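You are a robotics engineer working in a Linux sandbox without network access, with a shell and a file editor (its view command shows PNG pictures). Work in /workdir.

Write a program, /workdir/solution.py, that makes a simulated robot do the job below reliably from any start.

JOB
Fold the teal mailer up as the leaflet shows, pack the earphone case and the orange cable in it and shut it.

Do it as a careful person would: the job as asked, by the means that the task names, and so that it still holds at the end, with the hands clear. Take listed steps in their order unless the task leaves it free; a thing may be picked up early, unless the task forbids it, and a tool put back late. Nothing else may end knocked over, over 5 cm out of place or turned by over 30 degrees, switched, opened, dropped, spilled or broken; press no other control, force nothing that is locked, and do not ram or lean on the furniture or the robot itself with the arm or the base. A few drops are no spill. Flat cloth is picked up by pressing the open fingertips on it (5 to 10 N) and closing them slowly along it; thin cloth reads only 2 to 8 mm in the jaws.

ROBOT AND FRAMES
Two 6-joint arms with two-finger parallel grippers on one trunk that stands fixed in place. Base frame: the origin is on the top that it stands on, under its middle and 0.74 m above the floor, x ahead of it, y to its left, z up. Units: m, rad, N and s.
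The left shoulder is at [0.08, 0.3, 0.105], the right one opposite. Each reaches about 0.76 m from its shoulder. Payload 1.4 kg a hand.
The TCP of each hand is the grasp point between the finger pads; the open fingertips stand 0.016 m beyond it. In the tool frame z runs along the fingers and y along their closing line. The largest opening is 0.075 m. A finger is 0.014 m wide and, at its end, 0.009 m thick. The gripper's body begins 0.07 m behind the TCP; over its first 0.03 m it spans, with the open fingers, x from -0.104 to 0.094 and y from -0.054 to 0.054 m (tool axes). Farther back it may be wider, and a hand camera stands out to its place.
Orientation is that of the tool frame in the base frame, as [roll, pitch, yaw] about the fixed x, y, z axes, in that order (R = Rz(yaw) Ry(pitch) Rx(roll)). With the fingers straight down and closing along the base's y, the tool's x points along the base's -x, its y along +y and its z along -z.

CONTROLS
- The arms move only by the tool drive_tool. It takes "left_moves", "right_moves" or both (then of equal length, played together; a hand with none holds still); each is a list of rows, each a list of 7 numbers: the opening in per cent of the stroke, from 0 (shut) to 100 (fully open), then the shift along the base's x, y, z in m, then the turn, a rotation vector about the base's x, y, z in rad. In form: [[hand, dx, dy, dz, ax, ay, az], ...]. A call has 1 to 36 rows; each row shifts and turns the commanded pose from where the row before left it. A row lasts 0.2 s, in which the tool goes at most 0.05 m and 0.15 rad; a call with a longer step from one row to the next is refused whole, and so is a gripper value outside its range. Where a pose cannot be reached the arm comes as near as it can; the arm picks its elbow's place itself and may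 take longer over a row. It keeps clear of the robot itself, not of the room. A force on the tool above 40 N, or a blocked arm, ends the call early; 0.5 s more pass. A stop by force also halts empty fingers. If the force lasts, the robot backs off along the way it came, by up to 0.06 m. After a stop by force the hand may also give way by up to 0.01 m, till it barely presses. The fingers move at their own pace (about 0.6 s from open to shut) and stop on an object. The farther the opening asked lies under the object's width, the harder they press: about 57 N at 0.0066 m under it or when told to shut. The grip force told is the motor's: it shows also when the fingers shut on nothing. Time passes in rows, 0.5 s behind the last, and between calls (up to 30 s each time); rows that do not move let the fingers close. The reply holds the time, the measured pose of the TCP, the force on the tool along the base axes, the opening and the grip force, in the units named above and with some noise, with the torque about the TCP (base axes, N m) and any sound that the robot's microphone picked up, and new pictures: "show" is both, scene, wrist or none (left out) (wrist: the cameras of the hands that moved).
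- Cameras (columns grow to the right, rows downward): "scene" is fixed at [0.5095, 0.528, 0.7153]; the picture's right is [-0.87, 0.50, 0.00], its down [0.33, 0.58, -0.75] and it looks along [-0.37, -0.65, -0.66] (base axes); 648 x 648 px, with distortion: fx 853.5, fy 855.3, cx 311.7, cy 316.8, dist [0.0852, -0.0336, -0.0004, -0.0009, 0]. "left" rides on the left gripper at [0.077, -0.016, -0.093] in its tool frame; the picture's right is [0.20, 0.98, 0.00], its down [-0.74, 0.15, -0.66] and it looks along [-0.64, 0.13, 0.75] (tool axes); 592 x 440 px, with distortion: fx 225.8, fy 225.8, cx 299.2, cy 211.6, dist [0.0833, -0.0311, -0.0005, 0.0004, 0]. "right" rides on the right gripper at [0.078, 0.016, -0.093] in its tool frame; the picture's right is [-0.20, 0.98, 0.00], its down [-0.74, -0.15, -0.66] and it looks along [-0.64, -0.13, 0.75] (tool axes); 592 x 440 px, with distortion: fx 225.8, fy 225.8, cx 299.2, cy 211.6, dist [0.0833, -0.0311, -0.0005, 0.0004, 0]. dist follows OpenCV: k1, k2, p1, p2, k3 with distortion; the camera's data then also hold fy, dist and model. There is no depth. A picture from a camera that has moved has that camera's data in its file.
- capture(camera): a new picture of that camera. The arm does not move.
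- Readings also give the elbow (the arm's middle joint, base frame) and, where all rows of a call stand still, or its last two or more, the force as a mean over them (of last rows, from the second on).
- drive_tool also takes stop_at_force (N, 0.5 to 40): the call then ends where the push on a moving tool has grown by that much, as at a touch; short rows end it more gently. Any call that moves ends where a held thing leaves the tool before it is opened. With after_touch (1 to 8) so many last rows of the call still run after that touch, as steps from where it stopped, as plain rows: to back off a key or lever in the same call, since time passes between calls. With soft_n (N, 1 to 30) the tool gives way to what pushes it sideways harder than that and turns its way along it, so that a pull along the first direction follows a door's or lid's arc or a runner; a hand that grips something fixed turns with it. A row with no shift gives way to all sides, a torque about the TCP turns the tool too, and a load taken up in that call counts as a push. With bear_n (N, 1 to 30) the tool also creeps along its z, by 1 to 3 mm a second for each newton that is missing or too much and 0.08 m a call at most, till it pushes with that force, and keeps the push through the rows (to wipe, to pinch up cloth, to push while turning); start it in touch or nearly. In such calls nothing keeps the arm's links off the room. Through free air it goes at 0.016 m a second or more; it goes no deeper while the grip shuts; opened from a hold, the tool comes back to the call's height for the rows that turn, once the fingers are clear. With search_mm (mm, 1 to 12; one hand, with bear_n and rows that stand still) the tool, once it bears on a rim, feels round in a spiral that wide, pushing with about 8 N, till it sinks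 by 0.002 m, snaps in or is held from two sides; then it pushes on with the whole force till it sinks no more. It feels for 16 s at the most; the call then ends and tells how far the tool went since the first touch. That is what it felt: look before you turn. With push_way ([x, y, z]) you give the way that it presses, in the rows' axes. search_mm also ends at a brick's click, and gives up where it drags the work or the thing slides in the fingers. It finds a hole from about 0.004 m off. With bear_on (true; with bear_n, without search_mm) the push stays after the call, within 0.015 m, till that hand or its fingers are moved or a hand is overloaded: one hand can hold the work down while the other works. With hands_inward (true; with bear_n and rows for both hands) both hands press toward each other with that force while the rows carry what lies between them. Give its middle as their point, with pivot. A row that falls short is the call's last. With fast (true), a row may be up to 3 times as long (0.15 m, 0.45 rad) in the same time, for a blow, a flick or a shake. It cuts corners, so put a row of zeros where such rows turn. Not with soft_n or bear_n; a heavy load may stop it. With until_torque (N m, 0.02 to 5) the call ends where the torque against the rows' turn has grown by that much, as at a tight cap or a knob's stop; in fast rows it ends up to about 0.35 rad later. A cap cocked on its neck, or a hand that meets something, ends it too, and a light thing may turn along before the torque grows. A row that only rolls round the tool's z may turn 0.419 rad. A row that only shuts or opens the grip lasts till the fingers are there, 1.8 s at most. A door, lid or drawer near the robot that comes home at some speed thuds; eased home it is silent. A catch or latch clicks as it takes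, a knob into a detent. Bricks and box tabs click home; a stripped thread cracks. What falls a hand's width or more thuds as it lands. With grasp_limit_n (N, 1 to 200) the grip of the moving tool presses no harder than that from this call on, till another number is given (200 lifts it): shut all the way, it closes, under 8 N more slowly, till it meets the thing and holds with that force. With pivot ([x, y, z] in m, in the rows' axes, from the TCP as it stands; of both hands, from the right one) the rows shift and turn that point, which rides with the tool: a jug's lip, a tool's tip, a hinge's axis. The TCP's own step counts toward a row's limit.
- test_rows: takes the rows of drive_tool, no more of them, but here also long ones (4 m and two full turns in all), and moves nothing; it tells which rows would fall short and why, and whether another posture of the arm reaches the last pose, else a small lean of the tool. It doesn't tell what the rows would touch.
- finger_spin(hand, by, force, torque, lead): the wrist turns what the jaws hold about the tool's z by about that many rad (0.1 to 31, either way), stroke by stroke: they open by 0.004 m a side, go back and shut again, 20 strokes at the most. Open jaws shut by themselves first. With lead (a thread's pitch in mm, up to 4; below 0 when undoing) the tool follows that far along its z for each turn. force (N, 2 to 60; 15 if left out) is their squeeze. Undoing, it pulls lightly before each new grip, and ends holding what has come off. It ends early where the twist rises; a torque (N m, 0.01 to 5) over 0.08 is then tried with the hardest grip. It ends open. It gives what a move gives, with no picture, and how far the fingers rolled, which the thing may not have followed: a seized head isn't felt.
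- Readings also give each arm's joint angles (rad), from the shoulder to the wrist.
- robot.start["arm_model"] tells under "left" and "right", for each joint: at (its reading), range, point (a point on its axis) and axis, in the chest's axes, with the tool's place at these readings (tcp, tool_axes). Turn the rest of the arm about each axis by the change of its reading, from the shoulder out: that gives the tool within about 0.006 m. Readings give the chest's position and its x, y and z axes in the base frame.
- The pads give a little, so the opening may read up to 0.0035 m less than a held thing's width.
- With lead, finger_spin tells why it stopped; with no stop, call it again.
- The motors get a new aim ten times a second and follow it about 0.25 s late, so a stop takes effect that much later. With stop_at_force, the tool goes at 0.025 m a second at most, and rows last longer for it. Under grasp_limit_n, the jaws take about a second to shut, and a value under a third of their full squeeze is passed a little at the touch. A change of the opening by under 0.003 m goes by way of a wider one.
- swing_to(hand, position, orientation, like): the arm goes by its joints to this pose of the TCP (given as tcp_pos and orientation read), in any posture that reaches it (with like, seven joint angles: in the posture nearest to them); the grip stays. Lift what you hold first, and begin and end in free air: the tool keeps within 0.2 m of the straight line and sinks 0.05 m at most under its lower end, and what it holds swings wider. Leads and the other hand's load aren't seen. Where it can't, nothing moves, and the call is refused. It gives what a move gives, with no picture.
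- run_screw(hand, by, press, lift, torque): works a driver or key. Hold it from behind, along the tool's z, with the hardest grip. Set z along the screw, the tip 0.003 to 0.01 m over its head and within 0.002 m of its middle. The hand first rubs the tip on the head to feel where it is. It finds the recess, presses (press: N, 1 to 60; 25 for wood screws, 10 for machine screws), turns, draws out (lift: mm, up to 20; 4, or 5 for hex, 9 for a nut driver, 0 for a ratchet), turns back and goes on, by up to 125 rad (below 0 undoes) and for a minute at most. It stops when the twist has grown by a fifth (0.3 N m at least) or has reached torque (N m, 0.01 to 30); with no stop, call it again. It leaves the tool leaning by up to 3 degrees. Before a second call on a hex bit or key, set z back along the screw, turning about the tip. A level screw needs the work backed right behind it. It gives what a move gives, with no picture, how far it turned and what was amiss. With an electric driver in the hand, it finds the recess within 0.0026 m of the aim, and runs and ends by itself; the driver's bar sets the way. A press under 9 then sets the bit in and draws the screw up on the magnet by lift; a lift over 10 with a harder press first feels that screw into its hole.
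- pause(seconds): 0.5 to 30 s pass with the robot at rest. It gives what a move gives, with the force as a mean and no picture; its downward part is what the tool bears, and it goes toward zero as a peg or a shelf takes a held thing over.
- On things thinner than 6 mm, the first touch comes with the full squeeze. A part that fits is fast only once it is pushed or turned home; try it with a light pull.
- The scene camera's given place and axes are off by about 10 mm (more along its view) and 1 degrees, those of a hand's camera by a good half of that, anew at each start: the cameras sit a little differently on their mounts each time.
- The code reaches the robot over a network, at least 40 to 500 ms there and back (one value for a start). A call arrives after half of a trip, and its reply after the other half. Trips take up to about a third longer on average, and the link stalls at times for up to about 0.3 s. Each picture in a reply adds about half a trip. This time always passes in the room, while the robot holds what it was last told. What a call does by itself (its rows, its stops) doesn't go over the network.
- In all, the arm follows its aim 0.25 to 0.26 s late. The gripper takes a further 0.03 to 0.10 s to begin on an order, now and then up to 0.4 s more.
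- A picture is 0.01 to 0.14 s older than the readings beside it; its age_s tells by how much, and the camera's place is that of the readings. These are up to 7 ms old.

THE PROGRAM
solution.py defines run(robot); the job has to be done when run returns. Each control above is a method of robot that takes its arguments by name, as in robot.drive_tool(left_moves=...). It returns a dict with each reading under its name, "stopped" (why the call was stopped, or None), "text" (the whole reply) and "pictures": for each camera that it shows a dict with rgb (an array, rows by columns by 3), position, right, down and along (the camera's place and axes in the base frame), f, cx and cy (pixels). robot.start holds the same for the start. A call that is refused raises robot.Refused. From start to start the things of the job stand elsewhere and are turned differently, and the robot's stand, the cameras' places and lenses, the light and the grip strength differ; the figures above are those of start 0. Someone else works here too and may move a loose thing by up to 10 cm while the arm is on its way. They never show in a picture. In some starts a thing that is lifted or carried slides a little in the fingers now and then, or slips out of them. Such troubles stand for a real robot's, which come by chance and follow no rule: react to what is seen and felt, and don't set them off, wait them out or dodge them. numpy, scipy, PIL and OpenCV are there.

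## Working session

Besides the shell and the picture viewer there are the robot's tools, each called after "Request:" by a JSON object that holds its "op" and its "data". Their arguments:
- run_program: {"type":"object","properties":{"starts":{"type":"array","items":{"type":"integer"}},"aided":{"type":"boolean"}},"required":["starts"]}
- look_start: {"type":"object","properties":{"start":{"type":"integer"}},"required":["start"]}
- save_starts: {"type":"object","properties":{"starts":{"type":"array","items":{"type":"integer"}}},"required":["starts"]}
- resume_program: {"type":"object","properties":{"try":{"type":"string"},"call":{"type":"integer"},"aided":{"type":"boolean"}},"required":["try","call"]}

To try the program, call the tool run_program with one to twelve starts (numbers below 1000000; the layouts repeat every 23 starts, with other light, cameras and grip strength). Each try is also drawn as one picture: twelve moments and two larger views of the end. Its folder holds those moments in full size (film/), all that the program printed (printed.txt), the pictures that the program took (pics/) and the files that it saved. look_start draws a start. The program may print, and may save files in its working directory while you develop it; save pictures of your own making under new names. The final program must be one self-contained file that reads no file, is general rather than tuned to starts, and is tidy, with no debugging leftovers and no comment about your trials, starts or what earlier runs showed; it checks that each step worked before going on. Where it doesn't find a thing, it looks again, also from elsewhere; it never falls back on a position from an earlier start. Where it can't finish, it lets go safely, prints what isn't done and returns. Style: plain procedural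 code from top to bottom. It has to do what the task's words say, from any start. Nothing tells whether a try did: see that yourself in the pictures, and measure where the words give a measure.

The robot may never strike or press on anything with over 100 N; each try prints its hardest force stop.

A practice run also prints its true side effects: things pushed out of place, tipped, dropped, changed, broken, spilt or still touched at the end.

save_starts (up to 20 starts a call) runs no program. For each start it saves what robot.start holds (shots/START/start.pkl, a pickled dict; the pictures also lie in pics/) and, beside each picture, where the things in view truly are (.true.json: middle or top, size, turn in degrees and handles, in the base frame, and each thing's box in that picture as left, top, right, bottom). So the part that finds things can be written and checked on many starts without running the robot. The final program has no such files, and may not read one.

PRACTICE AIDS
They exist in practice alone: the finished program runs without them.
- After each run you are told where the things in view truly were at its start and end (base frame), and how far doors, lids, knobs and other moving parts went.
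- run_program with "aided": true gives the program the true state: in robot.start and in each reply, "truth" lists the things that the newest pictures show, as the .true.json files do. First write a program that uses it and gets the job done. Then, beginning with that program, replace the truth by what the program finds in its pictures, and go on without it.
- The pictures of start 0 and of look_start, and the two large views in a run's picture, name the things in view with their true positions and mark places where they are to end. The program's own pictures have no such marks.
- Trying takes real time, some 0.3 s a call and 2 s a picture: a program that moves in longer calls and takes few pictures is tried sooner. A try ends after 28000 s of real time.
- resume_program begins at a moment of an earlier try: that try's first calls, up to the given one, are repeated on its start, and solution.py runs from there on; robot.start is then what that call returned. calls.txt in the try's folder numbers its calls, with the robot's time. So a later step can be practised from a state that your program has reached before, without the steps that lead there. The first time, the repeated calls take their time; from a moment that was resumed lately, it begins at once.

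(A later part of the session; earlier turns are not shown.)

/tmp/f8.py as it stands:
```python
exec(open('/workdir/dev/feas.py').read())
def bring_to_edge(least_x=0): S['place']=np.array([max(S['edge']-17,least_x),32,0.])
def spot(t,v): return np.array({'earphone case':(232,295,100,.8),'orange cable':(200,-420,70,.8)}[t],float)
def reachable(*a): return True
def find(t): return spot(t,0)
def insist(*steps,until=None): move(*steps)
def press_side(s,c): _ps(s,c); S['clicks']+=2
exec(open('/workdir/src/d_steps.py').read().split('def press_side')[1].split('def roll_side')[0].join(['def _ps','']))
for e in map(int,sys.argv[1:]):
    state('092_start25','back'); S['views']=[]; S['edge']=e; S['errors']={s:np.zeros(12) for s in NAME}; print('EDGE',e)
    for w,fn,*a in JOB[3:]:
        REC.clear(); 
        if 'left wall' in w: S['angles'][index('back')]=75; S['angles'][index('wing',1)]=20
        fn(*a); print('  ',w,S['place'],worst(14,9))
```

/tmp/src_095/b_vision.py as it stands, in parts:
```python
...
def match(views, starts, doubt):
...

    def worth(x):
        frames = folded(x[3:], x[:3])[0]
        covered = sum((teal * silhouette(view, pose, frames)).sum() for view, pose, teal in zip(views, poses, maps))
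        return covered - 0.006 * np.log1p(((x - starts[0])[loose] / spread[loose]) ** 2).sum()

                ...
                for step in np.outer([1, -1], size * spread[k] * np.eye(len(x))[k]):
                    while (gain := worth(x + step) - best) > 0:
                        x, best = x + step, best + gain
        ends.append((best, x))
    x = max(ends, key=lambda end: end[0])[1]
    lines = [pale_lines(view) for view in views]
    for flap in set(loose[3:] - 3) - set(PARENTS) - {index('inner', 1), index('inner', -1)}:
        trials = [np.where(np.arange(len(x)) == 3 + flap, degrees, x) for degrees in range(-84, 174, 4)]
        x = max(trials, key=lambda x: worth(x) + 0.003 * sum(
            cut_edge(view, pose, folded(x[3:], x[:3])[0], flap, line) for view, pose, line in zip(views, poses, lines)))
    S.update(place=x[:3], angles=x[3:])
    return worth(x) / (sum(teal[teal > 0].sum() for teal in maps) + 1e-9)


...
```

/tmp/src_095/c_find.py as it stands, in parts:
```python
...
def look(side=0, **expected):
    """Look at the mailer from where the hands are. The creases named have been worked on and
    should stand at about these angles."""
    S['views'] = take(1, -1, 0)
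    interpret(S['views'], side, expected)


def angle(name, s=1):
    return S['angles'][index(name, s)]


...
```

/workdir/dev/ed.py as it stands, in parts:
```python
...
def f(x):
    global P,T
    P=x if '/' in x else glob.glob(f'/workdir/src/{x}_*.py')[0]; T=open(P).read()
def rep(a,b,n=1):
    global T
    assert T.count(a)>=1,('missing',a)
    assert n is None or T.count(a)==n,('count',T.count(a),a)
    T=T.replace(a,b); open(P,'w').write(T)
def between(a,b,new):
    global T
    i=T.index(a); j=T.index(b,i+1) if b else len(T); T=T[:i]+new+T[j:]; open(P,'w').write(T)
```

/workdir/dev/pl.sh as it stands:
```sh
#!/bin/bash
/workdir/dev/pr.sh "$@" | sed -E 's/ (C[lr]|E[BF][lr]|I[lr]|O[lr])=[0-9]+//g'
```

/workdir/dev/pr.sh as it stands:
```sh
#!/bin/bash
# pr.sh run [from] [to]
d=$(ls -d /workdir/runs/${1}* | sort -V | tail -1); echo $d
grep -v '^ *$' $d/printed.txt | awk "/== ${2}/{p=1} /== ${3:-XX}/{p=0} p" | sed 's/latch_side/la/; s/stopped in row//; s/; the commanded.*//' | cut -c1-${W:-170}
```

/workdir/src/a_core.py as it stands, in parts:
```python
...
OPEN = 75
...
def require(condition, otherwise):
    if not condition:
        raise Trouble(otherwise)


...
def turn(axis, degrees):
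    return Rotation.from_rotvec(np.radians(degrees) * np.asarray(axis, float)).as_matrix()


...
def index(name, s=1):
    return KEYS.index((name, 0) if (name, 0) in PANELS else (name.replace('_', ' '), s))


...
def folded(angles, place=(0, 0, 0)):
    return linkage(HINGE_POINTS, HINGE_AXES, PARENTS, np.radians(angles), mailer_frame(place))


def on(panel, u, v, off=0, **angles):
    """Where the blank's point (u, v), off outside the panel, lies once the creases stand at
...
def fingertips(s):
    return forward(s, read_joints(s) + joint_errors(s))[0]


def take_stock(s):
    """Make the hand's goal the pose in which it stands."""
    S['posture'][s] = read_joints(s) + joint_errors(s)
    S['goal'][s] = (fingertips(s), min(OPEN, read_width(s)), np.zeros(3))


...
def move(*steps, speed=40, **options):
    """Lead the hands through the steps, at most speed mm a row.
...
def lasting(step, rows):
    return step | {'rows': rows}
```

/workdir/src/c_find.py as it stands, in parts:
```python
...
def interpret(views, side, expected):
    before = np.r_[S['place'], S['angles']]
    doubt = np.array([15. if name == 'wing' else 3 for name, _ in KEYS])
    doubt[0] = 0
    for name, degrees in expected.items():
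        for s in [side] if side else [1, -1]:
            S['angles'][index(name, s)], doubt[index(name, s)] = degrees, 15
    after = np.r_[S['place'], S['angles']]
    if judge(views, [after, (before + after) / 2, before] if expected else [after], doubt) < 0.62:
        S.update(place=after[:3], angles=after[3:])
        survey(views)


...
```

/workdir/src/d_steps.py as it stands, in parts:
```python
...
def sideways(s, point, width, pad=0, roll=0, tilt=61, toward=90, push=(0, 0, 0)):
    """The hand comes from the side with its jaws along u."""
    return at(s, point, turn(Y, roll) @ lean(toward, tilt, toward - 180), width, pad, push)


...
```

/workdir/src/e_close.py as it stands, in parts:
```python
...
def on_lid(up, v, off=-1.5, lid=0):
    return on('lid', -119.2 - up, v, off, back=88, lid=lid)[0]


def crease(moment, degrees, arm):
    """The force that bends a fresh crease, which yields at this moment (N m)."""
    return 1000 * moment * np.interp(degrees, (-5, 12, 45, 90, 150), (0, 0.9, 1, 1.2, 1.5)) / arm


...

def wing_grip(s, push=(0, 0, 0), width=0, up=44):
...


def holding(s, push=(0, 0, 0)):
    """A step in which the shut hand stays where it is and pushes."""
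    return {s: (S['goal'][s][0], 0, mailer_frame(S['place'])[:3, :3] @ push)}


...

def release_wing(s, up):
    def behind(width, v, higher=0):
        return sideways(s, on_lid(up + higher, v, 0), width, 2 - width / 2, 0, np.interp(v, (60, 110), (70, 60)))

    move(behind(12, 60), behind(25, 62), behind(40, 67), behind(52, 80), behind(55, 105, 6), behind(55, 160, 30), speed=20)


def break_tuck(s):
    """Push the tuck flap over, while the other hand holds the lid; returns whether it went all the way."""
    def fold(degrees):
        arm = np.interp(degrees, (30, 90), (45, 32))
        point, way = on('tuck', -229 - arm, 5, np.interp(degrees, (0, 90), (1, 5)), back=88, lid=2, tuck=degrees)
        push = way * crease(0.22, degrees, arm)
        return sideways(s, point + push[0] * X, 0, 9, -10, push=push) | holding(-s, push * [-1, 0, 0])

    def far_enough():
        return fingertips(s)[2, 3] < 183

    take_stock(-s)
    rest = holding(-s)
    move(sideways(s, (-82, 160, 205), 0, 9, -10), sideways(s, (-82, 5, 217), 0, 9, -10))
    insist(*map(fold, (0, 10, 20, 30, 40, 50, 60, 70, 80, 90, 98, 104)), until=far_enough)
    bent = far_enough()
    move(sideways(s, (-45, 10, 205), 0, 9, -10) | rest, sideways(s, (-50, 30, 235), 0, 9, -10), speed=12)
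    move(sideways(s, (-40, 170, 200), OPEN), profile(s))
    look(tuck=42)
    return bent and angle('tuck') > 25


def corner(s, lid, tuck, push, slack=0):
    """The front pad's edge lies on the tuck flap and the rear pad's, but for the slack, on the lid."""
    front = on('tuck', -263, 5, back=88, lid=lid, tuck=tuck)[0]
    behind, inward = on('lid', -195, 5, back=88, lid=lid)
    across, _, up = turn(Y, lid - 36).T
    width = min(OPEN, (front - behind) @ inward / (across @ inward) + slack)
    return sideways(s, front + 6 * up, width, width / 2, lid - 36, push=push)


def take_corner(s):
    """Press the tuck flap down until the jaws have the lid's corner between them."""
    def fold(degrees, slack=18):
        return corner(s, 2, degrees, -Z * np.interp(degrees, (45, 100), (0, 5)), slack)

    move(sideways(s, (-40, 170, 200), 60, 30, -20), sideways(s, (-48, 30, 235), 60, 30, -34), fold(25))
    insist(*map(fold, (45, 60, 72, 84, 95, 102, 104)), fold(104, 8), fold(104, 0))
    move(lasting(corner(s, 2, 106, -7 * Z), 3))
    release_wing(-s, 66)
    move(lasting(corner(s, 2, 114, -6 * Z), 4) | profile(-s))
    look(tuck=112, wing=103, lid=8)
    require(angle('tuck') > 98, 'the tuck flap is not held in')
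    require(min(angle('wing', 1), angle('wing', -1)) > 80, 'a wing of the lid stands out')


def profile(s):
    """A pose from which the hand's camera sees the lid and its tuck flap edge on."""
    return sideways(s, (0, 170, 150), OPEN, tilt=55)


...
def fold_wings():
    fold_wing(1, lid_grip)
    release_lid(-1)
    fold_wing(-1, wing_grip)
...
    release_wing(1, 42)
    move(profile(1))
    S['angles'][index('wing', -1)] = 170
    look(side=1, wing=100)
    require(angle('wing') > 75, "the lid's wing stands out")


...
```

```bash
cd /workdir; W=140 dev/pl.sh 097 lid | grep -v REACH | awk '/fold_wing:15/{n++} n>=2' | head -70
```

```text
[380] fold_wing:15 l(-58,61,105) e(4,2,-4) w4 r(-58,-56,111) e(4,0,3) w5 | 302,-4,-1  Wr=172
[381] fold_wings:4 r(-57,-60,124) e(1,-3,-8) w4 | 298,-8,-2 tilt1 
[382] release_wing:4 l(-33,165,132) e(-1,0,-4) w54 | 295,-7,-1 tilt1 Wl=104
[383] fold_wings:6 l(5,174,148) e(0,0,-2) w75 | 295,-7,-1 tilt1 
[387] LOOK fold_wings:8 295,-7,-1 B=87 F=85 L=2 Wl=103 Wr=172 || off -1,-3,0 Cl=-8 [0.79]
[388] break_tuck:13 l(-91,1,211) e(-1,1,-5) w0 | 293,-5,-1 tilt2 
[389] insist:4 l(-62,2,214) e(4,1,-4) w0 r(-53,-61,124) e(-2,0,-1) w4 | 291,-6,-1 tilt1 T=4
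[390] insist:4 l(-49,2,213) e(5,2,-4) w0 r(-52,-61,125) e(-5,0,0) w4 | 288,-6,-2 tilt2 L=5 T=10
[391] insist:4 l(-47,2,211) e(-2,1,-5) w0 r(-52,-62,123) e(-5,0,-2) w4 | 288,-6,-2 tilt1 T=12
[392] insist:4 l(-48,3,210) e(-5,1,-4) w0 r(-54,-60,122) e(-2,-1,-3) w4 | 293,-8,-2 tilt1 T=14
[393] insist:4 l(-46,4,209) e(-4,0,1) w0 r(-54,-60,122) e(0,-1,-3) w4 | 296,-10,-3 tilt1 T=16
[394] insist:4 l(-44,3,207) e(-5,-1,5) w0 r(-54,-60,122) e(1,-2,-3) w4 | 297,-10,-3 tilt1 T=19
[395] insist:4 l(-41,2,205) e(-4,-2,8) w0 r(-54,-61,121) e(1,-2,-4) w4 | 297,-10,-3  L=6 T=24
[396] insist:4 l(-38,2,202) e(-1,-2,11) w0 r(-53,-61,121) e(2,-3,-4) w4 | 297,-10,-3  T=29
[397] insist:4 l(-37,0,195) e(1,-4,10) w0 r(-54,-62,120) e(1,-3,-5) w4 | 297,-10,-3  T=37
[398] insist:4 l(-37,-1,191) e(3,-5,12) w0 r(-54,-62,121) e(1,-3,-4) w4 | 297,-10,-3  T=45
[399] insist:4 l(-36,0,187) e(4,-4,12) w0 r(-54,-61,121) e(1,-3,-4) w4 | 297,-10,-3  L=5 T=52
[400] insist:4 l(-39,-3,183) e(2,-7,12) w0 r(-54,-61,121) e(1,-3,-4) w4 | 297,-10,-3  T=55
[401] break_tuck:16 l(-62,27,228) e(0,0,-6) w0 r(-54,-62,122) e(1,-2,-3) w4 | 296,-8,-2 tilt1 L=2 T=26
[402] break_tuck:17 l(-7,170,147) e(-1,1,-3) w75 | 296,-8,-2 tilt1 
[406] LOOK break_tuck:18 296,-8,-2 B=88 F=85 L=2 T=26 Wl=103 Wr=172 || off -1,-3,0 Cl=-10 [0.76]
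[407] take_corner:5 l(-64,2,199) e(0,0,-2) w36 | 296,-8,-2 tilt1 
[408] insist:4 l(-63,1,195) e(-2,-1,4) w48 | 297,-8,-2 tilt1 T=31
[409] insist:4 l(-62,2,188) e(-1,-2,6) w55 | 300,-11,-3  T=36
[410] insist:4 l(-59,-1,184) e(0,-4,9) w58 | 300,-11,-4  L=4 T=41
[411] insist:4 l(-59,-2,177) e(1,-6,10) w61 | 301,-12,-4  T=45
[412] insist:4 l(-62,-3,172) e(-2,-8,11) w61 | 301,-12,-4  T=46
[413] insist:4 l(-64,-5,168) e(-5,-9,12) w61 | 301,-12,-4  
[414] insist:4 l(-64,-5,167) e(-5,-9,11) w61 | 300,-12,-4  
[415] insist:4 l(-63,-4,167) e(-8,-8,8) w50 | 300,-12,-4  
[416] insist:4 l(-59,-3,169) e(-7,-8,9) w41 | 300,-13,-5  B=88 T=45
[417] take_corner:7 l(-62,-5,171) e(-10,-10,12) w42 | 300,-13,-5  T=40
[418] release_wing:4 r(-21,-160,158) e(-1,0,-2) w56 | 296,-14,-9  L=12 T=29 Wr=103
[419] take_corner:9 l(-50,-2,157) e(-2,-4,1) w40 r(17,-166,150) e(-2,-1,0) w75 | 296,-14,-9  B=91 T=26
[423] LOOK take_corner:10 296,-14,-9 B=91 F=86 L=13 T=26 Wl=103 Wr=103 || off -2,-2,1 Cl=-10 T=87
[424] shut_lid:10 l(-37,0,153) e(2,-3,0) w40 | 296,-14,-9  L=22
[425] shut_lid:10 l(-24,1,150) e(3,-2,0) w40 | 296,-14,-9  L=30
[426] shut_lid:10 l(-8,1,142) e(5,-2,-1) w40 | 296,-14,-9  L=42
[427] shut_lid:10 l(6,0,132) e(3,-2,-1) w41 | 293,-12,-9  L=53
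[428] shut_lid:10 l(18,0,119) e(3,-2,-3) w41 | 293,-12,-9  L=64
[429] shut_lid:10 l(25,0,107) e(0,-1,-5) w41 | 290,-11,-8  L=74
[430] shut_lid:10 l(30,0,96) e(-2,0,-4) w41 | 289,-10,-8  L=82
[431] shut_lid:10 l(32,-1,89) e(-4,-1,0) w40 | 289,-10,-8  L=86 T=24
[432] shut_lid:10 l(34,-2,91) e(-4,-2,13) w40 | 289,-10,-8  T=20
[436] LOOK shut_lid:11 289,-10,-8 B=91 F=86 L=87 T=20 Wl=103 Wr=103 || off -1,-3,0 Cl=-9 [0.78]
[437] shut_lid:12 l(38,0,85) e(1,-3,8) w52 | 290,-11,-8 tilt11 T=15
[438] shut_lid:13 l(32,5,75) e(-5,2,-7) w58 | 288,-11,-8  T=23
[439] shut_lid:14 l(28,6,77) e(-7,2,-1) w60 | 289,-11,-8  T=20
[441] shut_lid:16 l(47,11,149) e(0,-1,-1) w60 | 293,-13,-8  L=54
[442] shut_lid:17 l(17,170,124) e(0,-2,-1) w75 r(17,-173,125) e(0,0,0) w75 | 293,-13,-8  T=22
[446] LOOK shut_lid:18 293,-13,-8 F=86 L=54 T=22 Wl=103 Wr=103 || off 0,-1,0 Cl=-9 [0.82]
Trouble in shutting the lid: the lid is not down with its flaps inside
[447] withdraw:16 l(18,184,206) e(1,-2,-6) w75 | 293,-13,-8  
[448] withdraw:16 r(18,-188,211) e(1,1,-1) w75 | 293,-13,-8  
[449] withdraw:19 l(19,209,205) e(1,0,-1) w75 | 293,-13,-8  
[450] withdraw:19 r(19,-211,210) e(1,0,-1) w75 | 293,-13,-8  
[451] withdraw:20 l(-74,295,138) e(1,-1,-2) w75 r(6,-279,142) e(0,0,2) w75 | 293,-13,-8  
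[456] regroup:7 l(20,172,122) e(-2,2,-3) w75 r(22,-177,126) e(-1,-2,1) w75 | 293,-13,-8  
[460] LOOK regroup:8 293,-13,-8 F=86 L=54 T=22 Wl=103 Wr=103 || off -1,-2,0 Cl=-9 Wr=9 [0.81]
Trouble in shutting the lid: the lid does not stand open
[461] withdraw:16 l(19,187,204) e(0,-1,-6) w75 | 293,-13,-8  
[462] withdraw:16 r(22,-191,211) e(-1,1,-2) w75 | 293,-13,-8  
[463] withdraw:19 l(21,209,202) e(1,0,-2) w75 | 293,-13,-8  
[464] withdraw:19 r(23,-210,210) e(1,1,0) w75 | 293,-13,-8  
[465] withdraw:20 l(-74,296,138) e(1,1,-2) w75 r(5,-279,142) e(0,0,2) w75 | 293,-13,-8  
[470] regroup:7 l(20,173,121) e(-1,3,-4) w75 r(23,-175,124) e(0,-1,-1) w75 | 293,-13,-8  
[474] LOOK regroup:8 293,-13,-8 F=86 L=54 T=22 Wl=103 Wr=103 || off -1,-2,0 Cl=-9 Wr=17 [0.81]
Trouble in shutting the lid: the lid does not stand open
[475] withdraw:16 l(21,187,204) e(1,-2,-5) w75 | 293,-13,-8  
[476] withdraw:16 r(23,-189,210) e(0,2,-2) w75 | 293,-13,-8  
```

```bash
cd /workdir; cat dev/off.py; cat dev/ev.py
```

```text
"""offline helpers for the new program"""
import sys,pickle,glob,json,time,os,numpy as np,cv2
from PIL import Image
np.set_printoptions(precision=1,suppress=True,linewidth=200)
exec(''.join(open(f).read() for f in sorted(glob.glob('/workdir/src/[a-y]_*.py'))))
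exec(open('/workdir/dev/truth.py').read())
class Bot: pass
def run_dir(r): return sorted(glob.glob(f'/workdir/runs/{r}*'))[-1]
def start_from(st):
    b=Bot(); b.start=st; begin(b); S['angles']=np.zeros(len(KEYS))
def draw(view,place=None,angles=None,scale=1):
    im=np.clip(np.dstack(view['rgb'])-6,0,255); im=(255*(im/255)**0.7); im[view['hidden']>0]=im[view['hidden']>0]*0.7+[50,0,50]
    im=cv2.resize(im.astype(np.uint8),None,fx=scale,fy=scale,interpolation=cv2.INTER_CUBIC)
    if place is not False:
        fr=folded(S['angles'] if angles is None else angles,S['place'] if place is None else place)[0]
        r=visible_rim(view,camera(view)[0],fr)
        for p,f in zip(r[2],r[5]): cv2.circle(im,tuple(np.round((p+.5)*scale-.5).astype(int)),1,(255,255,0) if f else (255,0,0),-1)
    return im
def sheet(ims,c=3,w=592,name='/tmp/a.png'):
    h=int(w*440/592); out=[]
    for i in ims:
        k=min(w/i.shape[1],h/i.shape[0]); i=cv2.resize(i,None,fx=k,fy=k,interpolation=cv2.INTER_AREA if k<1 else cv2.INTER_CUBIC)[:h,:w]
        o=np.zeros((h,w,3),np.uint8); o[:i.shape[0],:i.shape[1]]=i; out.append(o)
    c=min(c,len(out)); out+=[out[0]*0]*(-len(out)%c)
    Image.fromarray(np.vstack([np.hstack(out[i:i+c]) for i in range(0,len(out),c)])).save(name)
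def load(run): return pickle.load(open(run_dir(run)+'/looks.pkl','rb'))
def restore(l,state=True):
    if state: S.update(__import__('copy').deepcopy(l['state']))
    S['reply']=l['reply']
    return [make_view(s,{**p,'rgb':cv2.imdecode(p['rgb'],-1)}) for s,p in l['raw']]
def rectify(view,T,u,v,k=6,z=3):
    g=np.moveaxis(np.mgrid[u[0]:u[1]:1/k,v[0]:v[1]:1/k],0,-1); P=carried(T,np.dstack([g,np.full(g.shape[:2],z)]))
    px=project(view,camera(view)[0],P)[0]
    return (255*(np.clip(np.dstack([pick(c,px) for c in view['rgb']])-6,0,255)/255)**0.6).astype(np.uint8)
def true_of(l):
    p,a,by=l['true']; return p,np.where(np.isnan(a),l['state']['angles'],a)
def plain(view):
    im=np.clip(np.dstack(view['rgb'])-6,0,255); return (255*(im/255)**0.6).astype(np.uint8)
def crop(view,im,place,angles,m=25):
    fr=folded(angles,place)[0]; px,d=project(view,camera(view)[0],carried(fr[RIM_PANEL],RIM)); px=px[d>20]
    h,w=view['teal'].shape; k=im.shape[1]/w
    a=np.clip(px.min(0)-m,0,[w-40,h-40]); b=np.clip(px.max(0)+m,a+40,[w,h]); a,b=(k*a).astype(int),(k*b).astype(int)
    return im[a[1]:b[1],a[0]:b[0]]
"""ev.py runs(comma) [tagfilter] : score look() on logged looks"""
import os; os.environ['OMP_NUM_THREADS']=os.environ['OPENBLAS_NUM_THREADS']='1'
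exec(open('/workdir/dev/off.py').read()); cv2.setNumThreads(1)
import multiprocessing as mp
Q=[]; _j=judge
def judge(*a): Q.append(_j(*a)); return Q[-1]
def one(r):
    out=[]
    for i,l in enumerate(pickle.load(open(r+'/looks.pkl','rb'))):
        if 'look' not in l or l['true'][0] is None or (len(sys.argv)>2 and not any(t in l['tag'] for t in sys.argv[2].split(','))): continue
        v=restore(l); k=dict(l['look'][1]); t0=time.process_time(); p0=S['place']
        Q.clear(); S.setdefault('latched',set()); sd=k.pop('side',0)
        try: survey(v) if os.environ.get('SV') else interpret(v,sd,k)
        except Trouble as e: pass
        res=(Q[0],Q[-1])
        p,a,by=l['true']; a=np.where((a>175)&(np.arange(len(a))<3),a-180,a); e=turn(Z,-p[2])[:2,:2]@(S['place']-p)[:2]
        out.append((l['tag'],r.split('/')[-1].replace('_start','/'),i,np.r_[e,S['place'][2]-p[2]],S['angles']-a,res,time.process_time()-t0,np.hypot(*(p0-p)[:2]),by['teal mailer'].get('tilt',0)))
    return out
runs=sum((sorted(glob.glob(f'/workdir/runs/{x}*')) for x in sys.argv[1].split(',')),[])
with mp.Pool(2) as P: R=sum(P.map(one,runs,1),[])
pickle.dump(R,open('/tmp/ev.pkl','wb'))
for tag in dict.fromkeys(x[0] for x in R):
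    g=[x for x in R if x[0]==tag]; E=np.array([x[3] for x in g]); Q=np.array([x[5] for x in g])
    print(f"{tag:16s} n{len(g)} med{np.median(np.abs(E),0)} max{np.abs(E).max(0)} first {Q[:,0].min():.2f}/{np.median(Q[:,0]):.2f} last {Q[:,1].min():.2f}/{np.median(Q[:,1]):.2f} {np.mean([x[6] for x in g]):.1f}s")
    for x in g:
        if np.abs(x[3][:2]).max()>3 or abs(x[3][2])>2 or np.nanmax(np.abs(x[4]))>float(os.environ.get('A',15)): print('     ',x[1],x[2],x[3],show_angles(x[4],8),'| %.2f %.2f prior %.0f'%(*x[5],x[7]),'tilt%d'%x[8] if x[8] else '')
```

```bash
cd /workdir; time python3 dev/ev.py 092,095_start42,097,088 take_corner,break_tuck,shut_lid 2>&1 | cut -c1-150; cp src/b_vision.py /tmp/b_keep.py; python3 - <<'EOF'
exec(open('/workdir/dev/ed.py').read())
f('b')
rep('''    def worth(x):
        frames = folded(x[3:], x[:3])[0]''','''    def worth(x, belief=0.006):
        frames = folded(x[3:], x[:3])[0]''')
rep("return covered - 0.006 * np.log1p","return covered - belief * np.log1p")
rep("key=lambda x: worth(x) + 0.003 * sum(","key=lambda x: worth(x, 0.002) + 0.003 * sum(")
EOF
time python3 dev/ev.py 092,095_start42,097,088 take_corner,break_tuck,shut_lid 2>&1 | cut -c1-150
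```

```text
break_tuck:13    n16 med[0.9 1.2 0.4] max[4.  2.4 2.8] first 0.62/0.78 last 0.59/0.78 1.1s
      092/59 53 [-3.1 -2.2 -2.8] Cl=-8 Wr=-15 | 0.77 0.77 prior 4 
      095/42 68 [-4.  -2.1 -1.4] T=42 Wl=-17 Wr=-8 | 0.62 0.59 prior 3 tilt2
take_corner:10   n10 med[0.3 1.4 0.2] max[1.8 2.3 0.5] first 0.68/0.81 last 0.68/0.81 1.1s
      095/42 69 [ 0.  -1.5 -0.4] T=46 | 0.79 0.79 prior 6 
      097/59 4 [-1.8 -1.8  0.5] Cl=-10 T=87 | 0.72 0.72 prior 3 
shut_lid:11      n8 med[0.3 0.6 0.7] max[1.4 2.8 1. ] first 0.78/0.80 last 0.78/0.80 1.0s
      092/54 54 [ 0.   0.2 -0.6] Wr=-23 | 0.82 0.82 prior 3 
shut_lid:18      n4 med[0.3 0.3 0.2] max[1.4 1.4 0.4] first 0.74/0.79 last 0.74/0.79 0.8s
      092/54 55 [ 1.4 -0.3  0.1] Wr=-23 | 0.81 0.81 prior 2 
break_tuck:18    n1 med[0.9 2.7 0.1] max[0.9 2.7 0.1] first 0.76/0.76 last 0.76/0.76 1.0s
break_tuck:13    n16 med[0.9 1.2 0.4] max[3.1 2.5 2.8] first 0.63/0.78 last 0.63/0.78 0.9s
      092/59 53 [-3.1 -2.2 -2.8] Cl=-8 Wr=-15 | 0.77 0.77 prior 4 
      095/42 68 [-2.1 -2.5 -1. ] T=105 | 0.63 0.63 prior 3 tilt2
take_corner:10   n10 med[0.3 1.3 0.2] max[2.1 2.3 0.5] first 0.68/0.81 last 0.68/0.81 1.1s
shut_lid:11      n8 med[0.3 0.6 0.7] max[1.5 2.8 1. ] first 0.78/0.79 last 0.78/0.79 1.0s
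      092/54 54 [ 0.   0.2 -0.6] Wr=-23 | 0.82 0.82 prior 3 
shut_lid:18      n4 med[0.3 0.3 0.2] max[1.4 1.4 0.4] first 0.74/0.79 last 0.74/0.79 0.8s
      092/54 55 [ 1.4 -0.3  0.1] Wr=-23 | 0.81 0.81 prior 2 
break_tuck:18    n1 med[0.9 2.7 0.1] max[0.9 2.7 0.1] first 0.76/0.76 last 0.76/0.76 0.8s
real	0m40.419s
user	0m44.:00s
sys	0m27.228s

real	0m22.582s
user	0m41.035s
sys	0m1.127s
```

```bash
cd /workdir; A=20 python3 dev/ev.py 092_start[245],095_start42,095_start84 2>&1 | cut -c1-140 > /tmp/new.txt; cp src/b_vision.py /tmp/b_new.py; cp /tmp/b_keep.py src/b_vision.py; A=20 python3 dev/ev.py 092_start[245],095_start42,095_start84 2>&1 | cut -c1-140 > /tmp/old.txt; cp /tmp/b_new.py src/b_vision.py; diff <(grep "^  " /tmp/old.txt | sed 's/\[.*\]//; s/|.*//') <(grep "^  " /tmp/new.txt | sed 's/\[.*\]//; s/|.*//'); wc -l /tmp/old.txt /tmp/new.txt; cat /tmp/new.txt | head -70
```

```text
2c2
<       092/41 8   
---
>       092/41 8  Wl=-8 
9a10,12
>       092/41 20  EFr=203 
>       092/42 16  EFr=198 
>       095/42 18  EFr=200 
12a16
>       092/42 20  Wl=-77 
23,24c27,28
<       092/51 60  Cr=57 EBr=-9 EFr=12 Il=-9 Ir=-61 
<       092/52 27  B=-8 EBl=13 EBr=-16 EFl=-19 F=-11 Il=128 Ol=16 Wl=77 Wr=-62 
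---
>       092/51 60  Cr=57 EBr=11 EFr=12 Il=-9 Ir=-61 
>       092/52 27  B=-9 EBl=16 EBr=-17 EFl=-19 F=-11 Il=129 Ol=16 Wl=77 Wr=-63 
26c30
<       092/51 61  Cr=62 Il=-9 Ir=45 Wr=26 
---
>       092/51 61  Cr=62 Il=-9 Ir=45 Wr=34 
30a35
>       092/59 50  Wl=33 
32,33c37
<       095/42 68  T=42 Wl=-17 Wr=-8 
<       095/42 69  T=46 
---
>       095/42 68  T=105 
36a41
>       095/42 24  Wl=-78 
   75 /tmp/old.txt
   80 /tmp/new.txt
  155 total
drag:17          n16 med[1.9 1.  0.3] max[7.2 6.  1. ] first 0.87/0.93 last 0.87/0.93 0.5s
      092/41 6 [-4.7 -5.9 -1. ]  | 0.91 0.91 prior 0 
      092/41 8 [-4.6 -6.  -0.9] Wl=-8 | 0.91 0.91 prior 0 
      092/41 10 [-4.8 -5.9 -1. ]  | 0.91 0.91 prior 0 
      092/57 7 [ 7.2 -0.1 -0.3]  | 0.87 0.87 prior 0 
      092/57 12 [ 4.1  0.9 -0.5] Wr=-8 | 0.90 0.90 prior 1 
drag:27          n12 med[1.8 2.1 0.3] max[4.2 3.8 0.8] first 0.64/0.93 last 0.64/0.93 0.5s
      092/41 11 [-3.2 -2.5 -0.2]  | 0.92 0.92 prior 35 tilt1
      092/57 8 [ 4.1  2.8 -0.4]  | 0.68 0.68 prior 9 
      092/57 10 [4.2 3.5 0. ]  | 0.64 0.64 prior 8 
      092/59 7 [-1.2  3.8  0.3]  | 0.93 0.93 prior 4 
raise_back:33    n9 med[0.5 0.3 0.2] max[1.  1.1 0.8] first 0.91/0.93 last 0.91/0.93 0.7s
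raise_front:20   n12 med[0.4 0.7 0.4] max[1.1 0.9 0.6] first 0.83/0.90 last 0.83/0.90 1.0s
      092/41 20 [-0.2  0.8 -0.4] EFr=203 | 0.88 0.88 prior 6 
      092/42 16 [-0.1  0.3 -0.3] EFr=198 | 0.83 0.83 prior 1 
      095/42 18 [ 0.4  0.1 -0. ] EFr=200 | 0.85 0.85 prior 2 
set_back:20      n11 med[0.5 0.5 0.3] max[1.1 1.1 0.7] first 0.87/0.90 last 0.87/0.90 1.1s
grip_front:5     n44 med[0.6 0.6 0.3] max[1.8 1.8 1.1] first 0.60/0.89 last 0.70/0.89 0.8s
      092/51 38 [ 0.4 -0.1  0.2] Cr=-91 Ir=86 | 0.85 0.85 prior 4 
fold_ears:5      n20 med[0.6 0.7 0.3] max[1.2 1.9 0.7] first 0.73/0.88 last 0.73/0.88 0.6s
      092/25 22 [-0.9  1.5  0.1] EBl=22 | 0.87 0.87 prior 5 
fold_ears:12     n20 med[0.2 0.4 0.3] max[1.4 1.7 0.7] first 0.88/0.89 last 0.88/0.89 1.2s
regroup:8        n27 med[0.5 0.4 0.2] max[1.1 1.7 0.6] first 0.64/0.87 last 0.64/0.87 0.5s
      092/25 20 [-0.6  0.3  0.6] EBl=22 | 0.89 0.89 prior 1 
      092/42 20 [-0.1  0.5 -0.3] Wl=-77 | 0.86 0.86 prior 0 
      092/51 37 [-0.9  0.7  0.6] Cr=-91 Ir=86 | 0.84 0.84 prior 1 
      092/54 59 [ 0.7 -0.1  0.1] L=11 Wl=-20 Wr=-15 | 0.79 0.79 prior 2 
make_way:4       n25 med[0.7 0.4 0.2] max[1.8 4.3 1. ] first 0.61/0.88 last 0.56/0.88 0.7s
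      092/51 39 [ 0.5 -0.3  0.2] Cr=-91 Ir=86 | 0.74 0.74 prior 5 
      092/51 48 [-1.1 -4.3  0.6] Cr=-31 Ir=26 | 0.61 0.56 prior 10 tilt3
make_way:14      n33 med[0.7 0.4 0.3] max[2.4 2.6 0.7] first 0.69/0.88 last 0.69/0.88 0.8s
      092/51 41 [ 0.7 -0.5  0.2] Cr=-90 Ir=87 | 0.78 0.78 prior 1 
      092/51 50 [ 2.4 -2.6 -0.1] Cr=-30 Ir=25 Wl=11 | 0.69 0.69 prior 4 tilt2
raise_side:17    n16 med[0.9 0.6 0.4] max[2.7 3.5 1.4] first 0.61/0.86 last 0.65/0.86 1.1s
      092/51 42 [ 0.1 -1.  -0.9] Cr=-46 Ir=50 | 0.78 0.78 prior 3 
      092/52 26 [-1.5 -3.5 -0.3] Cr=-10 EBl=-12 EFl=-12 Il=29 Ol=-11 Or=10 | 0.61 0.65 prior 19 tilt6
latch_side:9     n20 med[0.4 0.4 0.4] max[2.8 1.6 2.1] first 0.34/0.82 last 0.42/0.82 1.2s
      092/51 43 [-0.3  0.   0.4] Cr=-19 EFr=-11 Ir=22 | 0.76 0.76 prior 2 
      092/51 52 [-0.3 -0.5  0.3] Cr=-29 Ir=29 | 0.77 0.77 prior 3 
      092/51 60 [-2.6  1.6 -2.1] Cr=57 EBr=11 EFr=12 Il=-9 Ir=-61 | 0.51 0.50 prior 39 tilt4
      092/52 27 [ 2.8  0.  -0.5] B=-9 EBl=16 EBr=-17 EFl=-19 F=-11 Il=129 Ol=16 Wl=77 Wr=-63 | 0.34 0.42 prior 86 tilt14
latch_side:28    n17 med[0.7 0.6 0.3] max[2.7 1.  0.9] first 0.65/0.85 last 0.65/0.85 0.9s
      092/51 35 [ 1.3 -0.9 -0.6] Cr=-91 Ir=88 | 0.85 0.85 prior 68 
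      092/51 61 [-0.6 -1.  -0.2] Cr=62 Il=-9 Ir=45 Wr=34 | 0.65 0.65 prior 42 
roll_side:14     n15 med[0.6 0.6 0.4] max[3.1 1.1 1. ] first 0.80/0.88 last 0.80/0.88 0.5s
      092/41 47 [ 3.1  1.  -0.7]  | 0.81 0.81 prior 3 
make_way:7       n11 med[1.3 0.4 0.2] max[2.1 3.  0.6] first 0.63/0.86 last 0.63/0.86 0.8s
      092/51 40 [ 0.7 -0.3  0.2] Cr=-90 Ir=87 | 0.82 0.82 prior 2 
      092/51 49 [ 2.1 -3.  -0.2] Cr=-31 Ir=26 | 0.63 0.63 prior 4 tilt3
centre:5         n7 med[0.3 0.5 0.6] max[0.8 1.7 0.7] first 0.79/0.82 last 0.79/0.82 0.5s
fetch:7          n14 med[0.5 0.6 0.4] max[1.  1.9 1. ] first 0.72/0.86 last 0.72/0.86 0.5s
pack:22          n14 med[0.4 0.5 0.4] max[0.7 1.8 0.9] first 0.72/0.77 last 0.72/0.77 0.5s
hold_lid:4       n6 med[0.7 1.1 0.1] max[0.9 2.6 0.3] first 0.76/0.80 last 0.76/0.80 0.5s
      092/25 55 [-0.6  1.3  0.1] Wl=34 | 0.76 0.76 prior 8 
      092/59 50 [-0.9 -2.6  0.2] Wl=33 | 0.76 0.76 prior 3 
fold_wings:7     n9 med[0.7 1.4 0.4] max[2.2 2.9 1. ] first 0.79/0.82 last 0.79/0.82 0.7s
break_tuck:13    n15 med[0.9 1.2 0.4] max[3.1 2.5 2.8] first 0.63/0.78 last 0.63/0.78 0.8s
      092/59 53 [-3.1 -2.2 -2.8] Cl=-8 Wr=-15 | 0.77 0.77 prior 4 
      095/42 68 [-2.1 -2.5 -1. ] T=105 | 0.63 0.63 prior 3 tilt2
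take_corner:10   n8 med[0.3 1.3 0.2] max[1.4 2.3 0.5] first 0.68/0.82 last 0.68/0.82 1.1s
shut_lid:11      n6 med[0.2 0.6 0.7] max[1.5 1.5 1. ] first 0.78/0.79 last 0.78/0.79 1.0s
      092/54 54 [ 0.   0.2 -0.6] Wr=-23 | 0.82 0.82 prior 3 
gather_side:6    n2 med[1.1 0.7 0.1] max[1.4 1.3 0.1] first 0.81/0.82 last 0.81/0.82 0.5s
      092/51 51 [ 1.4 -1.3 -0.1] Cr=-29 Ir=30 Ol=-8 | 0.81 0.81 prior 7 tilt1
shut_lid:18      n2 med[0.9 0.2 0.3] max[1.4 0.3 0.4] first 0.74/0.77 last 0.74/0.77 1.0s
      092/54 55 [ 1.4 -0.3  0.1] Wr=-23 | 0.81 0.81 prior 2 
drag:26          n2 med[1.  0.2 0.3] max[1.7 0.4 0.5] first 0.93/0.94 last 0.93/0.94 0.4s
lift_lid:21      n2 med[0.4 0.4 0.1] max[0.5 0.5 0.2] first 0.94/0.94 last 0.94/0.94 0.7s
raise_back:14    n2 med[0.5 0.7 0.5] max[0.7 0.9 0.7] first 0.93/0.94 last 0.93/0.94 0.6s
check_unmoved:2  n18 med[0.5 0.5 0.3] max[2.9 1.8 0.9] first 0.76/0.86 last 0.76/0.86 0.5s
```

```bash
cd /workdir; cp /tmp/b_keep.py src/b_vision.py; cat > /tmp/e3.py <<'EOF'
exec(open('/workdir/dev/ed.py').read())
f('c')
rep("doubt[index(name, s)] = degrees, 15","doubt[index(name, s)] = degrees, 50 if name == 'tuck' else 15")
f('e')
rep('''def wing_grip(s, push=(0, 0, 0), width=0, up=44):
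    return sideways(s, on_lid(up, 58 + (up - 44) / 8, -3), width, tilt=70, push=push)
''','''def wing_grip(s, push=(0, 0, 0), width=0):
    return sideways(s, on_lid(44, 58, -3), width, tilt=70, push=push)
''')
between('def release_wing','def break_tuck','''def release_wing(s):
    def behind(width, v, up=42):
        return sideways(s, on_lid(up, v, 0), width, 2 - width / 2, 0, np.interp(v, (60, 110), (70, 60)))

    move(behind(12, 58), behind(25, 61), behind(40, 67), behind(52, 80), behind(55, 105, 48), behind(55, 160, 75), speed=20)


''')
rep("release_wing(-s, 66)","release_wing(-s)")
rep('''    move(wing_grip(-1, width=15), *[wing_grip(-1, width=width, up=68) for width in (15, 11, 7, 4, 0, 0)], speed=12)
    release_wing(1, 42)
''','''    release_wing(1)
''')
between('def break_tuck(s):','def profile(','''def break_tuck(s):
    """Push the tuck flap over, while the other hand holds the lid; returns whether it has stayed bent."""
    def fold(degrees):
        point, way = on('tuck', -275, 5, np.interp(degrees, (0, 90), (1, 4)), back=88, lid=2, tuck=degrees)
        push = way * crease(0.22, degrees, 42)
        return sideways(s, point + push[0] * X, 0, 9, -10, push=push) | holding(-s, push * [-1, 0, 0])

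    def far_enough():
        return fingertips(s)[2, 3] < 178

    take_stock(-s)
    rest = holding(-s)
    move(sideways(s, (-82, 160, 205), 0, 9, -10), sideways(s, (-82, 5, 218), 0, 9, -10))
    insist(*map(fold, (0, 10, 20, 30, 38, 46, 54, 62, 70, 78, 86, 94, 100)), until=far_enough)
    went = far_enough()
    move(sideways(s, (-28, 8, 202), 0, 9, -10) | rest, sideways(s, (-48, 15, 222), 0, 9, -10),
         sideways(s, (-50, 30, 235), 0, 9, -10), speed=12)
    move(sideways(s, (-40, 170, 200), OPEN), profile(s))
    look(tuck=40)
    return angle('tuck') > (25 if went else 35)


def corner(s, lid, tuck, push, slack=0, arm=34):
    """The front pad's edge lies on the tuck flap and the rear pad's, but for the slack, on the lid."""
    front = on('tuck', -229 - arm, 5, back=88, lid=lid, tuck=tuck)[0]
    behind, inward = on('lid', -195, 5, back=88, lid=lid)
    across, _, up = turn(Y, lid - 36).T
    width = min(OPEN, (front - behind) @ inward / (across @ inward) + slack)
    return sideways(s, front + 6 * up, width, width / 2, lid - 36, push=push)


def take_corner(s):
    """Press the tuck flap down until the jaws have the lid's corner between them."""
    def fold(degrees, slack=18, arm=42):
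        return corner(s, 2, degrees, -Z * np.interp(degrees, (45, 100), (0, 5)), slack, arm)

    move(sideways(s, (-40, 170, 205), 60, 30, -20), sideways(s, (-45, 30, 238), 60, 30, -34), fold(25))
    insist(*map(fold, (45, 58, 70, 82, 92, 101)), fold(103, 10, 39), fold(104, 2, 36))
    move(lasting(corner(s, 2, 106, -7 * Z), 3))
    release_wing(-s)
    move(lasting(corner(s, 2, 114, -6 * Z), 4) | profile(-s))
    look(tuck=112, wing=103, lid=8)
    require(angle('tuck') > 98, 'the tuck flap is not held in')
    require(min(angle('wing', 1), angle('wing', -1)) > 80, 'a wing of the lid stands out')


''')
rep("sideways(s, (0, 170, 150), OPEN, tilt=55)","sideways(s, (15, 170, 150), OPEN, tilt=55)")
EOF
python3 /tmp/e3.py; python3 dev/ev.py 092,095_start42,097,088 take_corner,break_tuck,shut_lid 2>&1 | cut -c1-150; python3 /tmp/f8.py 360 | tail -1;  python3 dev/mk.py from=092_start59:lid
```

```text
break_tuck:13    n16 med[0.9 1.3 0.4] max[3.3 2.5 2.8] first 0.74/0.79 last 0.74/0.79 0.7s
      092/25 58 [-1.3 -1.1 -0. ] T=96 | 0.79 0.79 prior 2 
      092/41 63 [-1.  -0.4  0.1] T=98 | 0.81 0.81 prior 2 
      092/56 57 [-1.  -1.2  1.2] Cl=-8 T=97 | 0.81 0.81 prior 3 
      092/57 68 [-0.2 -1.1  0.4] T=22 | 0.79 0.79 prior 8 
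      092/59 53 [-3.3 -2.4 -2.8] Cl=-8 T=43 | 0.75 0.75 prior 4 
      092/68 52 [-0.2 -2.5  1. ] T=89 | 0.79 0.79 prior 1 
      095/42 75 [-0.8 -1.4 -0. ] T=92 | 0.80 0.80 prior 2 
      095/42 76 [-0.4 -1.2 -0.8] T=18 Wr=-8 | 0.79 0.79 prior 9 
      095/42 90 [-1.1 -1.8 -0.4] T=105 | 0.81 0.81 prior 7 
take_corner:10   n10 med[0.3 1.3 0.2] max[2.1 2.3 0.5] first 0.68/0.81 last 0.68/0.81 0.9s
      095/42 69 [ 0.  -1.5 -0.4] T=44 | 0.80 0.80 prior 6 
shut_lid:11      n8 med[0.2 0.7 0.6] max[1.6 2.8 0.9] first 0.78/0.79 last 0.78/0.79 0.8s
      092/54 54 [-0.1  0.1 -0.5] Wr=-22 | 0.80 0.80 prior 3 
shut_lid:18      n4 med[0.3 0.3 0.2] max[1.4 1.4 0.4] first 0.74/0.79 last 0.74/0.79 0.6s
      092/54 55 [ 1.4 -0.2  0.1] Wr=-23 | 0.81 0.81 prior 2 
break_tuck:18    n1 med[0.9 2.7 0.1] max[0.9 2.7 0.1] first 0.76/0.76 last 0.76/0.76 0.7s
      097/59 3 [-0.9 -2.7 -0.1] Cl=-10 T=15 | 0.76 0.76 prior 3 tilt1
   shutting the lid [305.   0.   0.] 
092_start59 353; built 1769
```

Request:
{"op": "resume_program", "data": {"try": "092_start59", "call": 353, "aided": true}}

```text
start 59: the program ran to its end; ended at 764 s after 97 calls; force stops 0; side effects: none; picture: runs/098_start59/film.png
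truly, at the start (base frame, m): teal mailer middle [0.227, -0.117, 0.002], turned 98.0 degrees; earphone case middle [0.14, 0.186, 0.01], turned 88.0 degrees; teal mailer inside top [0.223, -0.118, 0.003], turned 98.0 degrees; orange cable middle [0.196, -0.425, 0.009], turned -176.0 degrees; yellow cloth middle [0.181, -0.615, 0.006]; blue towel middle [-0.093, -0.617, 0.01]; teal mailer right inner wall middle [0.201, 0.075, 0.002], turned to 0.0 degrees (shut 90.0, open 0.0); teal mailer right front ear middle [0.297, 0.008, 0.002], turned to -0.0 degrees (shut 90.0, open 0.0); teal mailer right wall top middle [0.205, 0.041, 0.002], turned to 0.0 degrees (shut 90.0, open 0.0); teal mailer left inner wall middle [0.254, -0.31, 0.002], turned to 0.0 degrees (shut 90.0, open 0.0); teal mailer right outer wall middle [0.21, 0.006, 0.002], turned to -0.0 degrees (shut 90.0, open 0.0); teal mailer left wall top middle [0.249, -0.276, 0.002], turned to 0.0 degrees (shut 90.0, open 0.0); teal mailer left back ear middle [0.157, -0.243, 0.002], turned to 0.0 degrees (shut 90.0, open 0.0); teal mailer left outer wall middle [0.245, -0.241, 0.002], turned to -0.0 degrees (shut 90.0, open 0.0); teal mailer left lid wing middle [0.069, -0.246, 0.002], turned to 0.0 degrees (shut 90.0, open 0.0); teal mailer front wall middle [0.314, -0.105, 0.002], turned to 0.0 degrees (shut 90.0, open 0.0)
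truly, at the end (base frame, m): teal mailer middle [0.275, 0.002, 0.002], turned 90.0 degrees; teal mailer right wall top middle [0.276, 0.092, 0.065], turned to 86.7 degrees (shut 90.0, open 0.0); teal mailer left wall top middle [0.275, -0.088, 0.065], turned to 84.1 degrees (shut 90.0, open 0.0); teal mailer right outer wall middle [0.276, 0.095, 0.033], turned to 89.6 degrees (shut 90.0, open 0.0); teal mailer right inner wall middle [0.275, 0.088, 0.034], turned to 92.6 degrees (shut 90.0, open 0.0); teal mailer left outer wall middle [0.275, -0.092, 0.033], turned to 89.6 degrees (shut 90.0, open 0.0); teal mailer right front ear middle [0.31, 0.092, 0.034], turned to 89.8 degrees (shut 90.0, open 0.0); teal mailer right lid wing middle [0.273, 0.079, 0.04], turned to 103.1 degrees (shut 90.0, open 0.0); teal mailer left inner wall middle [0.275, -0.084, 0.034], turned to 95.2 degrees (shut 90.0, open 0.0); teal mailer left front ear middle [0.31, -0.088, 0.034], turned to 89.7 degrees (shut 90.0, open 0.0); teal mailer lid middle [0.273, 0.002, 0.062], turned to 92.9 degrees (shut 90.0, open 0.0); teal mailer back wall middle [0.218, 0.002, 0.033], turned to 89.5 degrees (shut 90.0, open 0.0); teal mailer tuck flap middle [0.328, 0.002, 0.032], turned to 86.3 degrees (shut 90.0, open 0.0); teal mailer front wall middle [0.335, 0.002, 0.033], turned to 83.6 degrees (shut 90.0, open 0.0); yellow cloth middle [0.181, -0.615, 0.006]
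truly, parts that move: teal mailer right inner wall turns from 90 (shut) to 0 (open) degrees: 0 at the start, 0 to 92.6 on the way, 92.6 at the end; teal mailer right front ear turns from 90 (shut) to 0 (open) degrees: -0 at the start, -0 to 89.8 on the way, 89.8 at the end; teal mailer right wall top turns from 90 (shut) to 0 (open) degrees: 0 at the start, 0 to 86.9 on the way, 86.7 at the end; teal mailer left inner wall turns from 90 (shut) to 0 (open) degrees: 0 at the start, 0 to 95.2 on the way, 95.2 at the end; teal mailer right outer wall turns from 90 (shut) to 0 (open) degrees: -0 at the start, -0 to 89.6 on the way, 89.6 at the end; teal mailer left wall top turns from 90 (shut) to 0 (open) degrees: 0 at the start, 0 to 84.2 on the way, 84.1 at the end; teal mailer left back ear turns from 90 (shut) to 0 (open) degrees: 0 at the start, 0 to 89.5 on the way, 89.5 at the end; teal mailer left outer wall turns from 90 (shut) to 0 (open) degrees: -0 at the start, -0 to 89.6 on the way, 89.6 at the end
```

```bash
cd /workdir; W=140 dev/pl.sh 098 lid | grep -v REACH | awk '/fold_wing:15/{n++} n>=2' | head -56
```

```text
[380] fold_wing:15 l(-59,59,105) e(5,2,-3) w4 r(-58,-61,111) e(4,-2,3) w4 | 306,-2,-2  Wr=172
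[381] release_wing:4 l(-37,159,137) e(-1,-1,-2) w55 | 304,-1,0  Wl=103
[382] fold_wings:5 l(17,169,146) e(1,0,-4) w75 | 304,-1,0  
[386] LOOK fold_wings:7 304,-1,0 B=87 F=86 L=2 Wl=103 Wr=172 || off -2,-2,-1 Cl=-9 [0.82]
[387] break_tuck:12 l(-93,5,211) e(-1,2,-5) w0 | 303,0,0  
[388] insist:4 l(-68,4,214) e(1,1,-4) w0 r(-58,-60,111) e(-1,0,0) w4 | 303,-1,0  T=5
[389] insist:4 l(-51,4,214) e(5,2,-5) w0 r(-56,-62,110) e(-4,-1,-1) w4 | 300,-2,-2  L=6 T=12
[390] insist:4 l(-49,5,213) e(-1,2,-4) w0 r(-56,-62,110) e(-3,-1,0) w4 | 300,-2,-2  
[391] insist:4 l(-45,5,211) e(-3,2,-3) w0 r(-56,-61,110) e(-3,0,0) w4 | 300,-2,-2  T=19
[392] insist:4 l(-41,5,210) e(-5,2,-1) w0 r(-55,-61,110) e(-2,0,0) w4 | 300,-2,-2  T=22
[393] insist:4 l(-38,4,209) e(-6,1,1) w0 r(-54,-61,110) e(-2,0,0) w4 | 300,-2,-2  T=28
[394] insist:4 l(-28,5,201) e(0,2,-2) w0 r(-54,-61,110) e(-2,0,0) w4 | 300,-2,-2  T=47
[395] insist:4 l(-26,5,195) e(-1,2,-3) w0 r(-54,-61,110) e(-1,-1,0) w4 | 300,-2,-2  B=88 L=4 T=58
[396] insist:4 l(-24,4,190) e(-1,0,-3) w0 r(-54,-61,111) e(0,0,0) w4 | 301,-2,-2  T=70
[397] insist:4 l(-21,-3,189) e(3,-5,2) w0 r(-55,-60,111) e(3,1,0) w4 | 303,0,0  L=1 T=76
[398] insist:4 l(-24,-2,184) e(0,-3,3) w0 r(-56,-61,110) e(3,1,0) w4 | 304,1,0  T=84
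[399] insist:4 l(-25,-3,179) e(0,-3,5) w0 r(-56,-61,111) e(5,1,1) w4 | 305,2,1  T=92
[400] insist:4 l(-26,-3,179) e(-1,-3,9) w0 r(-55,-62,111) e(6,0,0) w4 | 305,2,1  
[401] break_tuck:15 l(-58,28,228) e(1,0,-6) w0 r(-55,-61,110) e(3,-1,0) w4 | 303,1,1  T=48
[402] break_tuck:17 l(19,166,147) e(-1,1,-3) w75 | 303,1,1  
[406] LOOK break_tuck:18 303,1,1 B=89 F=86 T=48 Wl=103 Wr=172 || off -1,-3,-1 Cl=-9 T=73 Wr=-9 [
[407] take_corner:5 l(-63,4,207) e(1,1,0) w40 | 303,1,1  
[408] insist:4 l(-57,4,195) e(0,1,0) w54 | 303,1,1  
[409] insist:4 l(-56,3,182) e(-2,0,-3) w62 | 303,1,1  T=58
[410] insist:4 l(-54,2,174) e(-2,-1,-2) w67 | 303,1,1  T=69
[411] insist:4 l(-51,3,165) e(0,0,-2) w69 | 303,1,1  T=82
[412] insist:4 l(-50,3,158) e(0,0,-2) w70 | 303,1,1  T=93
[413] insist:4 l(-49,3,157) e(1,0,4) w70 | 303,0,1  T=95
[414] insist:4 l(-45,2,159) e(4,-1,3) w58 | 303,1,1  
   STOP  1 (left hand): the held thing left the tool
   STOP  1 (left hand): the held thing left the tool
[417] insist:4 l(-47,3,164) e(2,0,5) w46 | 305,-1,-1  
[418] take_corner:7 l(-46,4,161) e(4,0,2) w41 | 305,-1,0 tilt1 
[419] release_wing:4 r(-36,-164,138) e(-2,1,-1) w55 | 295,3,1  L=8 T=110 Wr=104
[420] take_corner:9 l(-37,3,150) e(3,3,-6) w41 r(16,-176,149) e(-2,0,-1) w75 | 295,3,1  T=115
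[424] LOOK take_corner:10 295,3,1 B=89 F=86 L=8 T=115 Wl=103 Wr=103 || off -1,-2,0 Cl=-9 [0.8]
   STOP  2 (left hand): the held thing left the tool
[426] shut_lid:10 l(-43,5,153) e(4,0,-1) w40 | 304,2,2  L=4
[427] shut_lid:10 l(-28,5,148) e(7,1,-2) w40 | 304,2,2  L=14
[428] shut_lid:10 l(-12,5,140) e(9,1,-3) w40 | 304,2,2  L=25
[429] shut_lid:10 l(1,5,130) e(8,1,-4) w40 | 304,2,2  L=36
[430] shut_lid:10 l(16,5,114) e(-1,1,-7) w40 | 290,2,1  L=49
[431] shut_lid:10 l(22,5,103) e(-6,2,-8) w40 | 286,3,1  L=58
[432] shut_lid:10 l(28,5,90) e(-10,3,-10) w40 | 282,4,1  L=67
[433] shut_lid:10 l(32,5,79) e(-11,4,-11) w40 | 281,4,1  L=75 T=114
   STOP  2 (left hand): the held thing left the tool
[435] shut_lid:10 l(38,3,81) e(-8,1,3) w40 | 280,4,1  L=73 T=106
[439] LOOK shut_lid:11 280,4,1 B=89 F=85 L=73 T=106 Wl=103 Wr=103 || off 0,-2,0 Cl=-9 [0.82]
[440] shut_lid:12 l(30,3,75) e(-7,0,-2) w52 | 281,4,1  F=83 L=75 T=104
[441] shut_lid:13 l(29,7,72) e(-4,3,-10) w58 | 283,4,0  L=94 T=86
[442] shut_lid:14 l(30,6,74) e(-4,3,-4) w60 | 282,4,0  
[444] shut_lid:16 l(46,13,141) e(-4,1,-9) w60 | 282,3,0  
[445] shut_lid:17 l(18,171,119) e(1,0,-6) w75 r(22,-173,125) e(0,0,0) w75 | 282,3,0  
[449] LOOK shut_lid:18 282,3,0 B=90 F=84 L=93 T=86 Wl=103 Wr=103 || off 0,-2,0 Cl=-9 T=10 
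[450] run:8 l(-22,287,131) e(1,0,-9) w75 r(-20,-290,139) e(2,3,-1) w75 | 282,3,0  
The mailer is folded, packed and shut.
```

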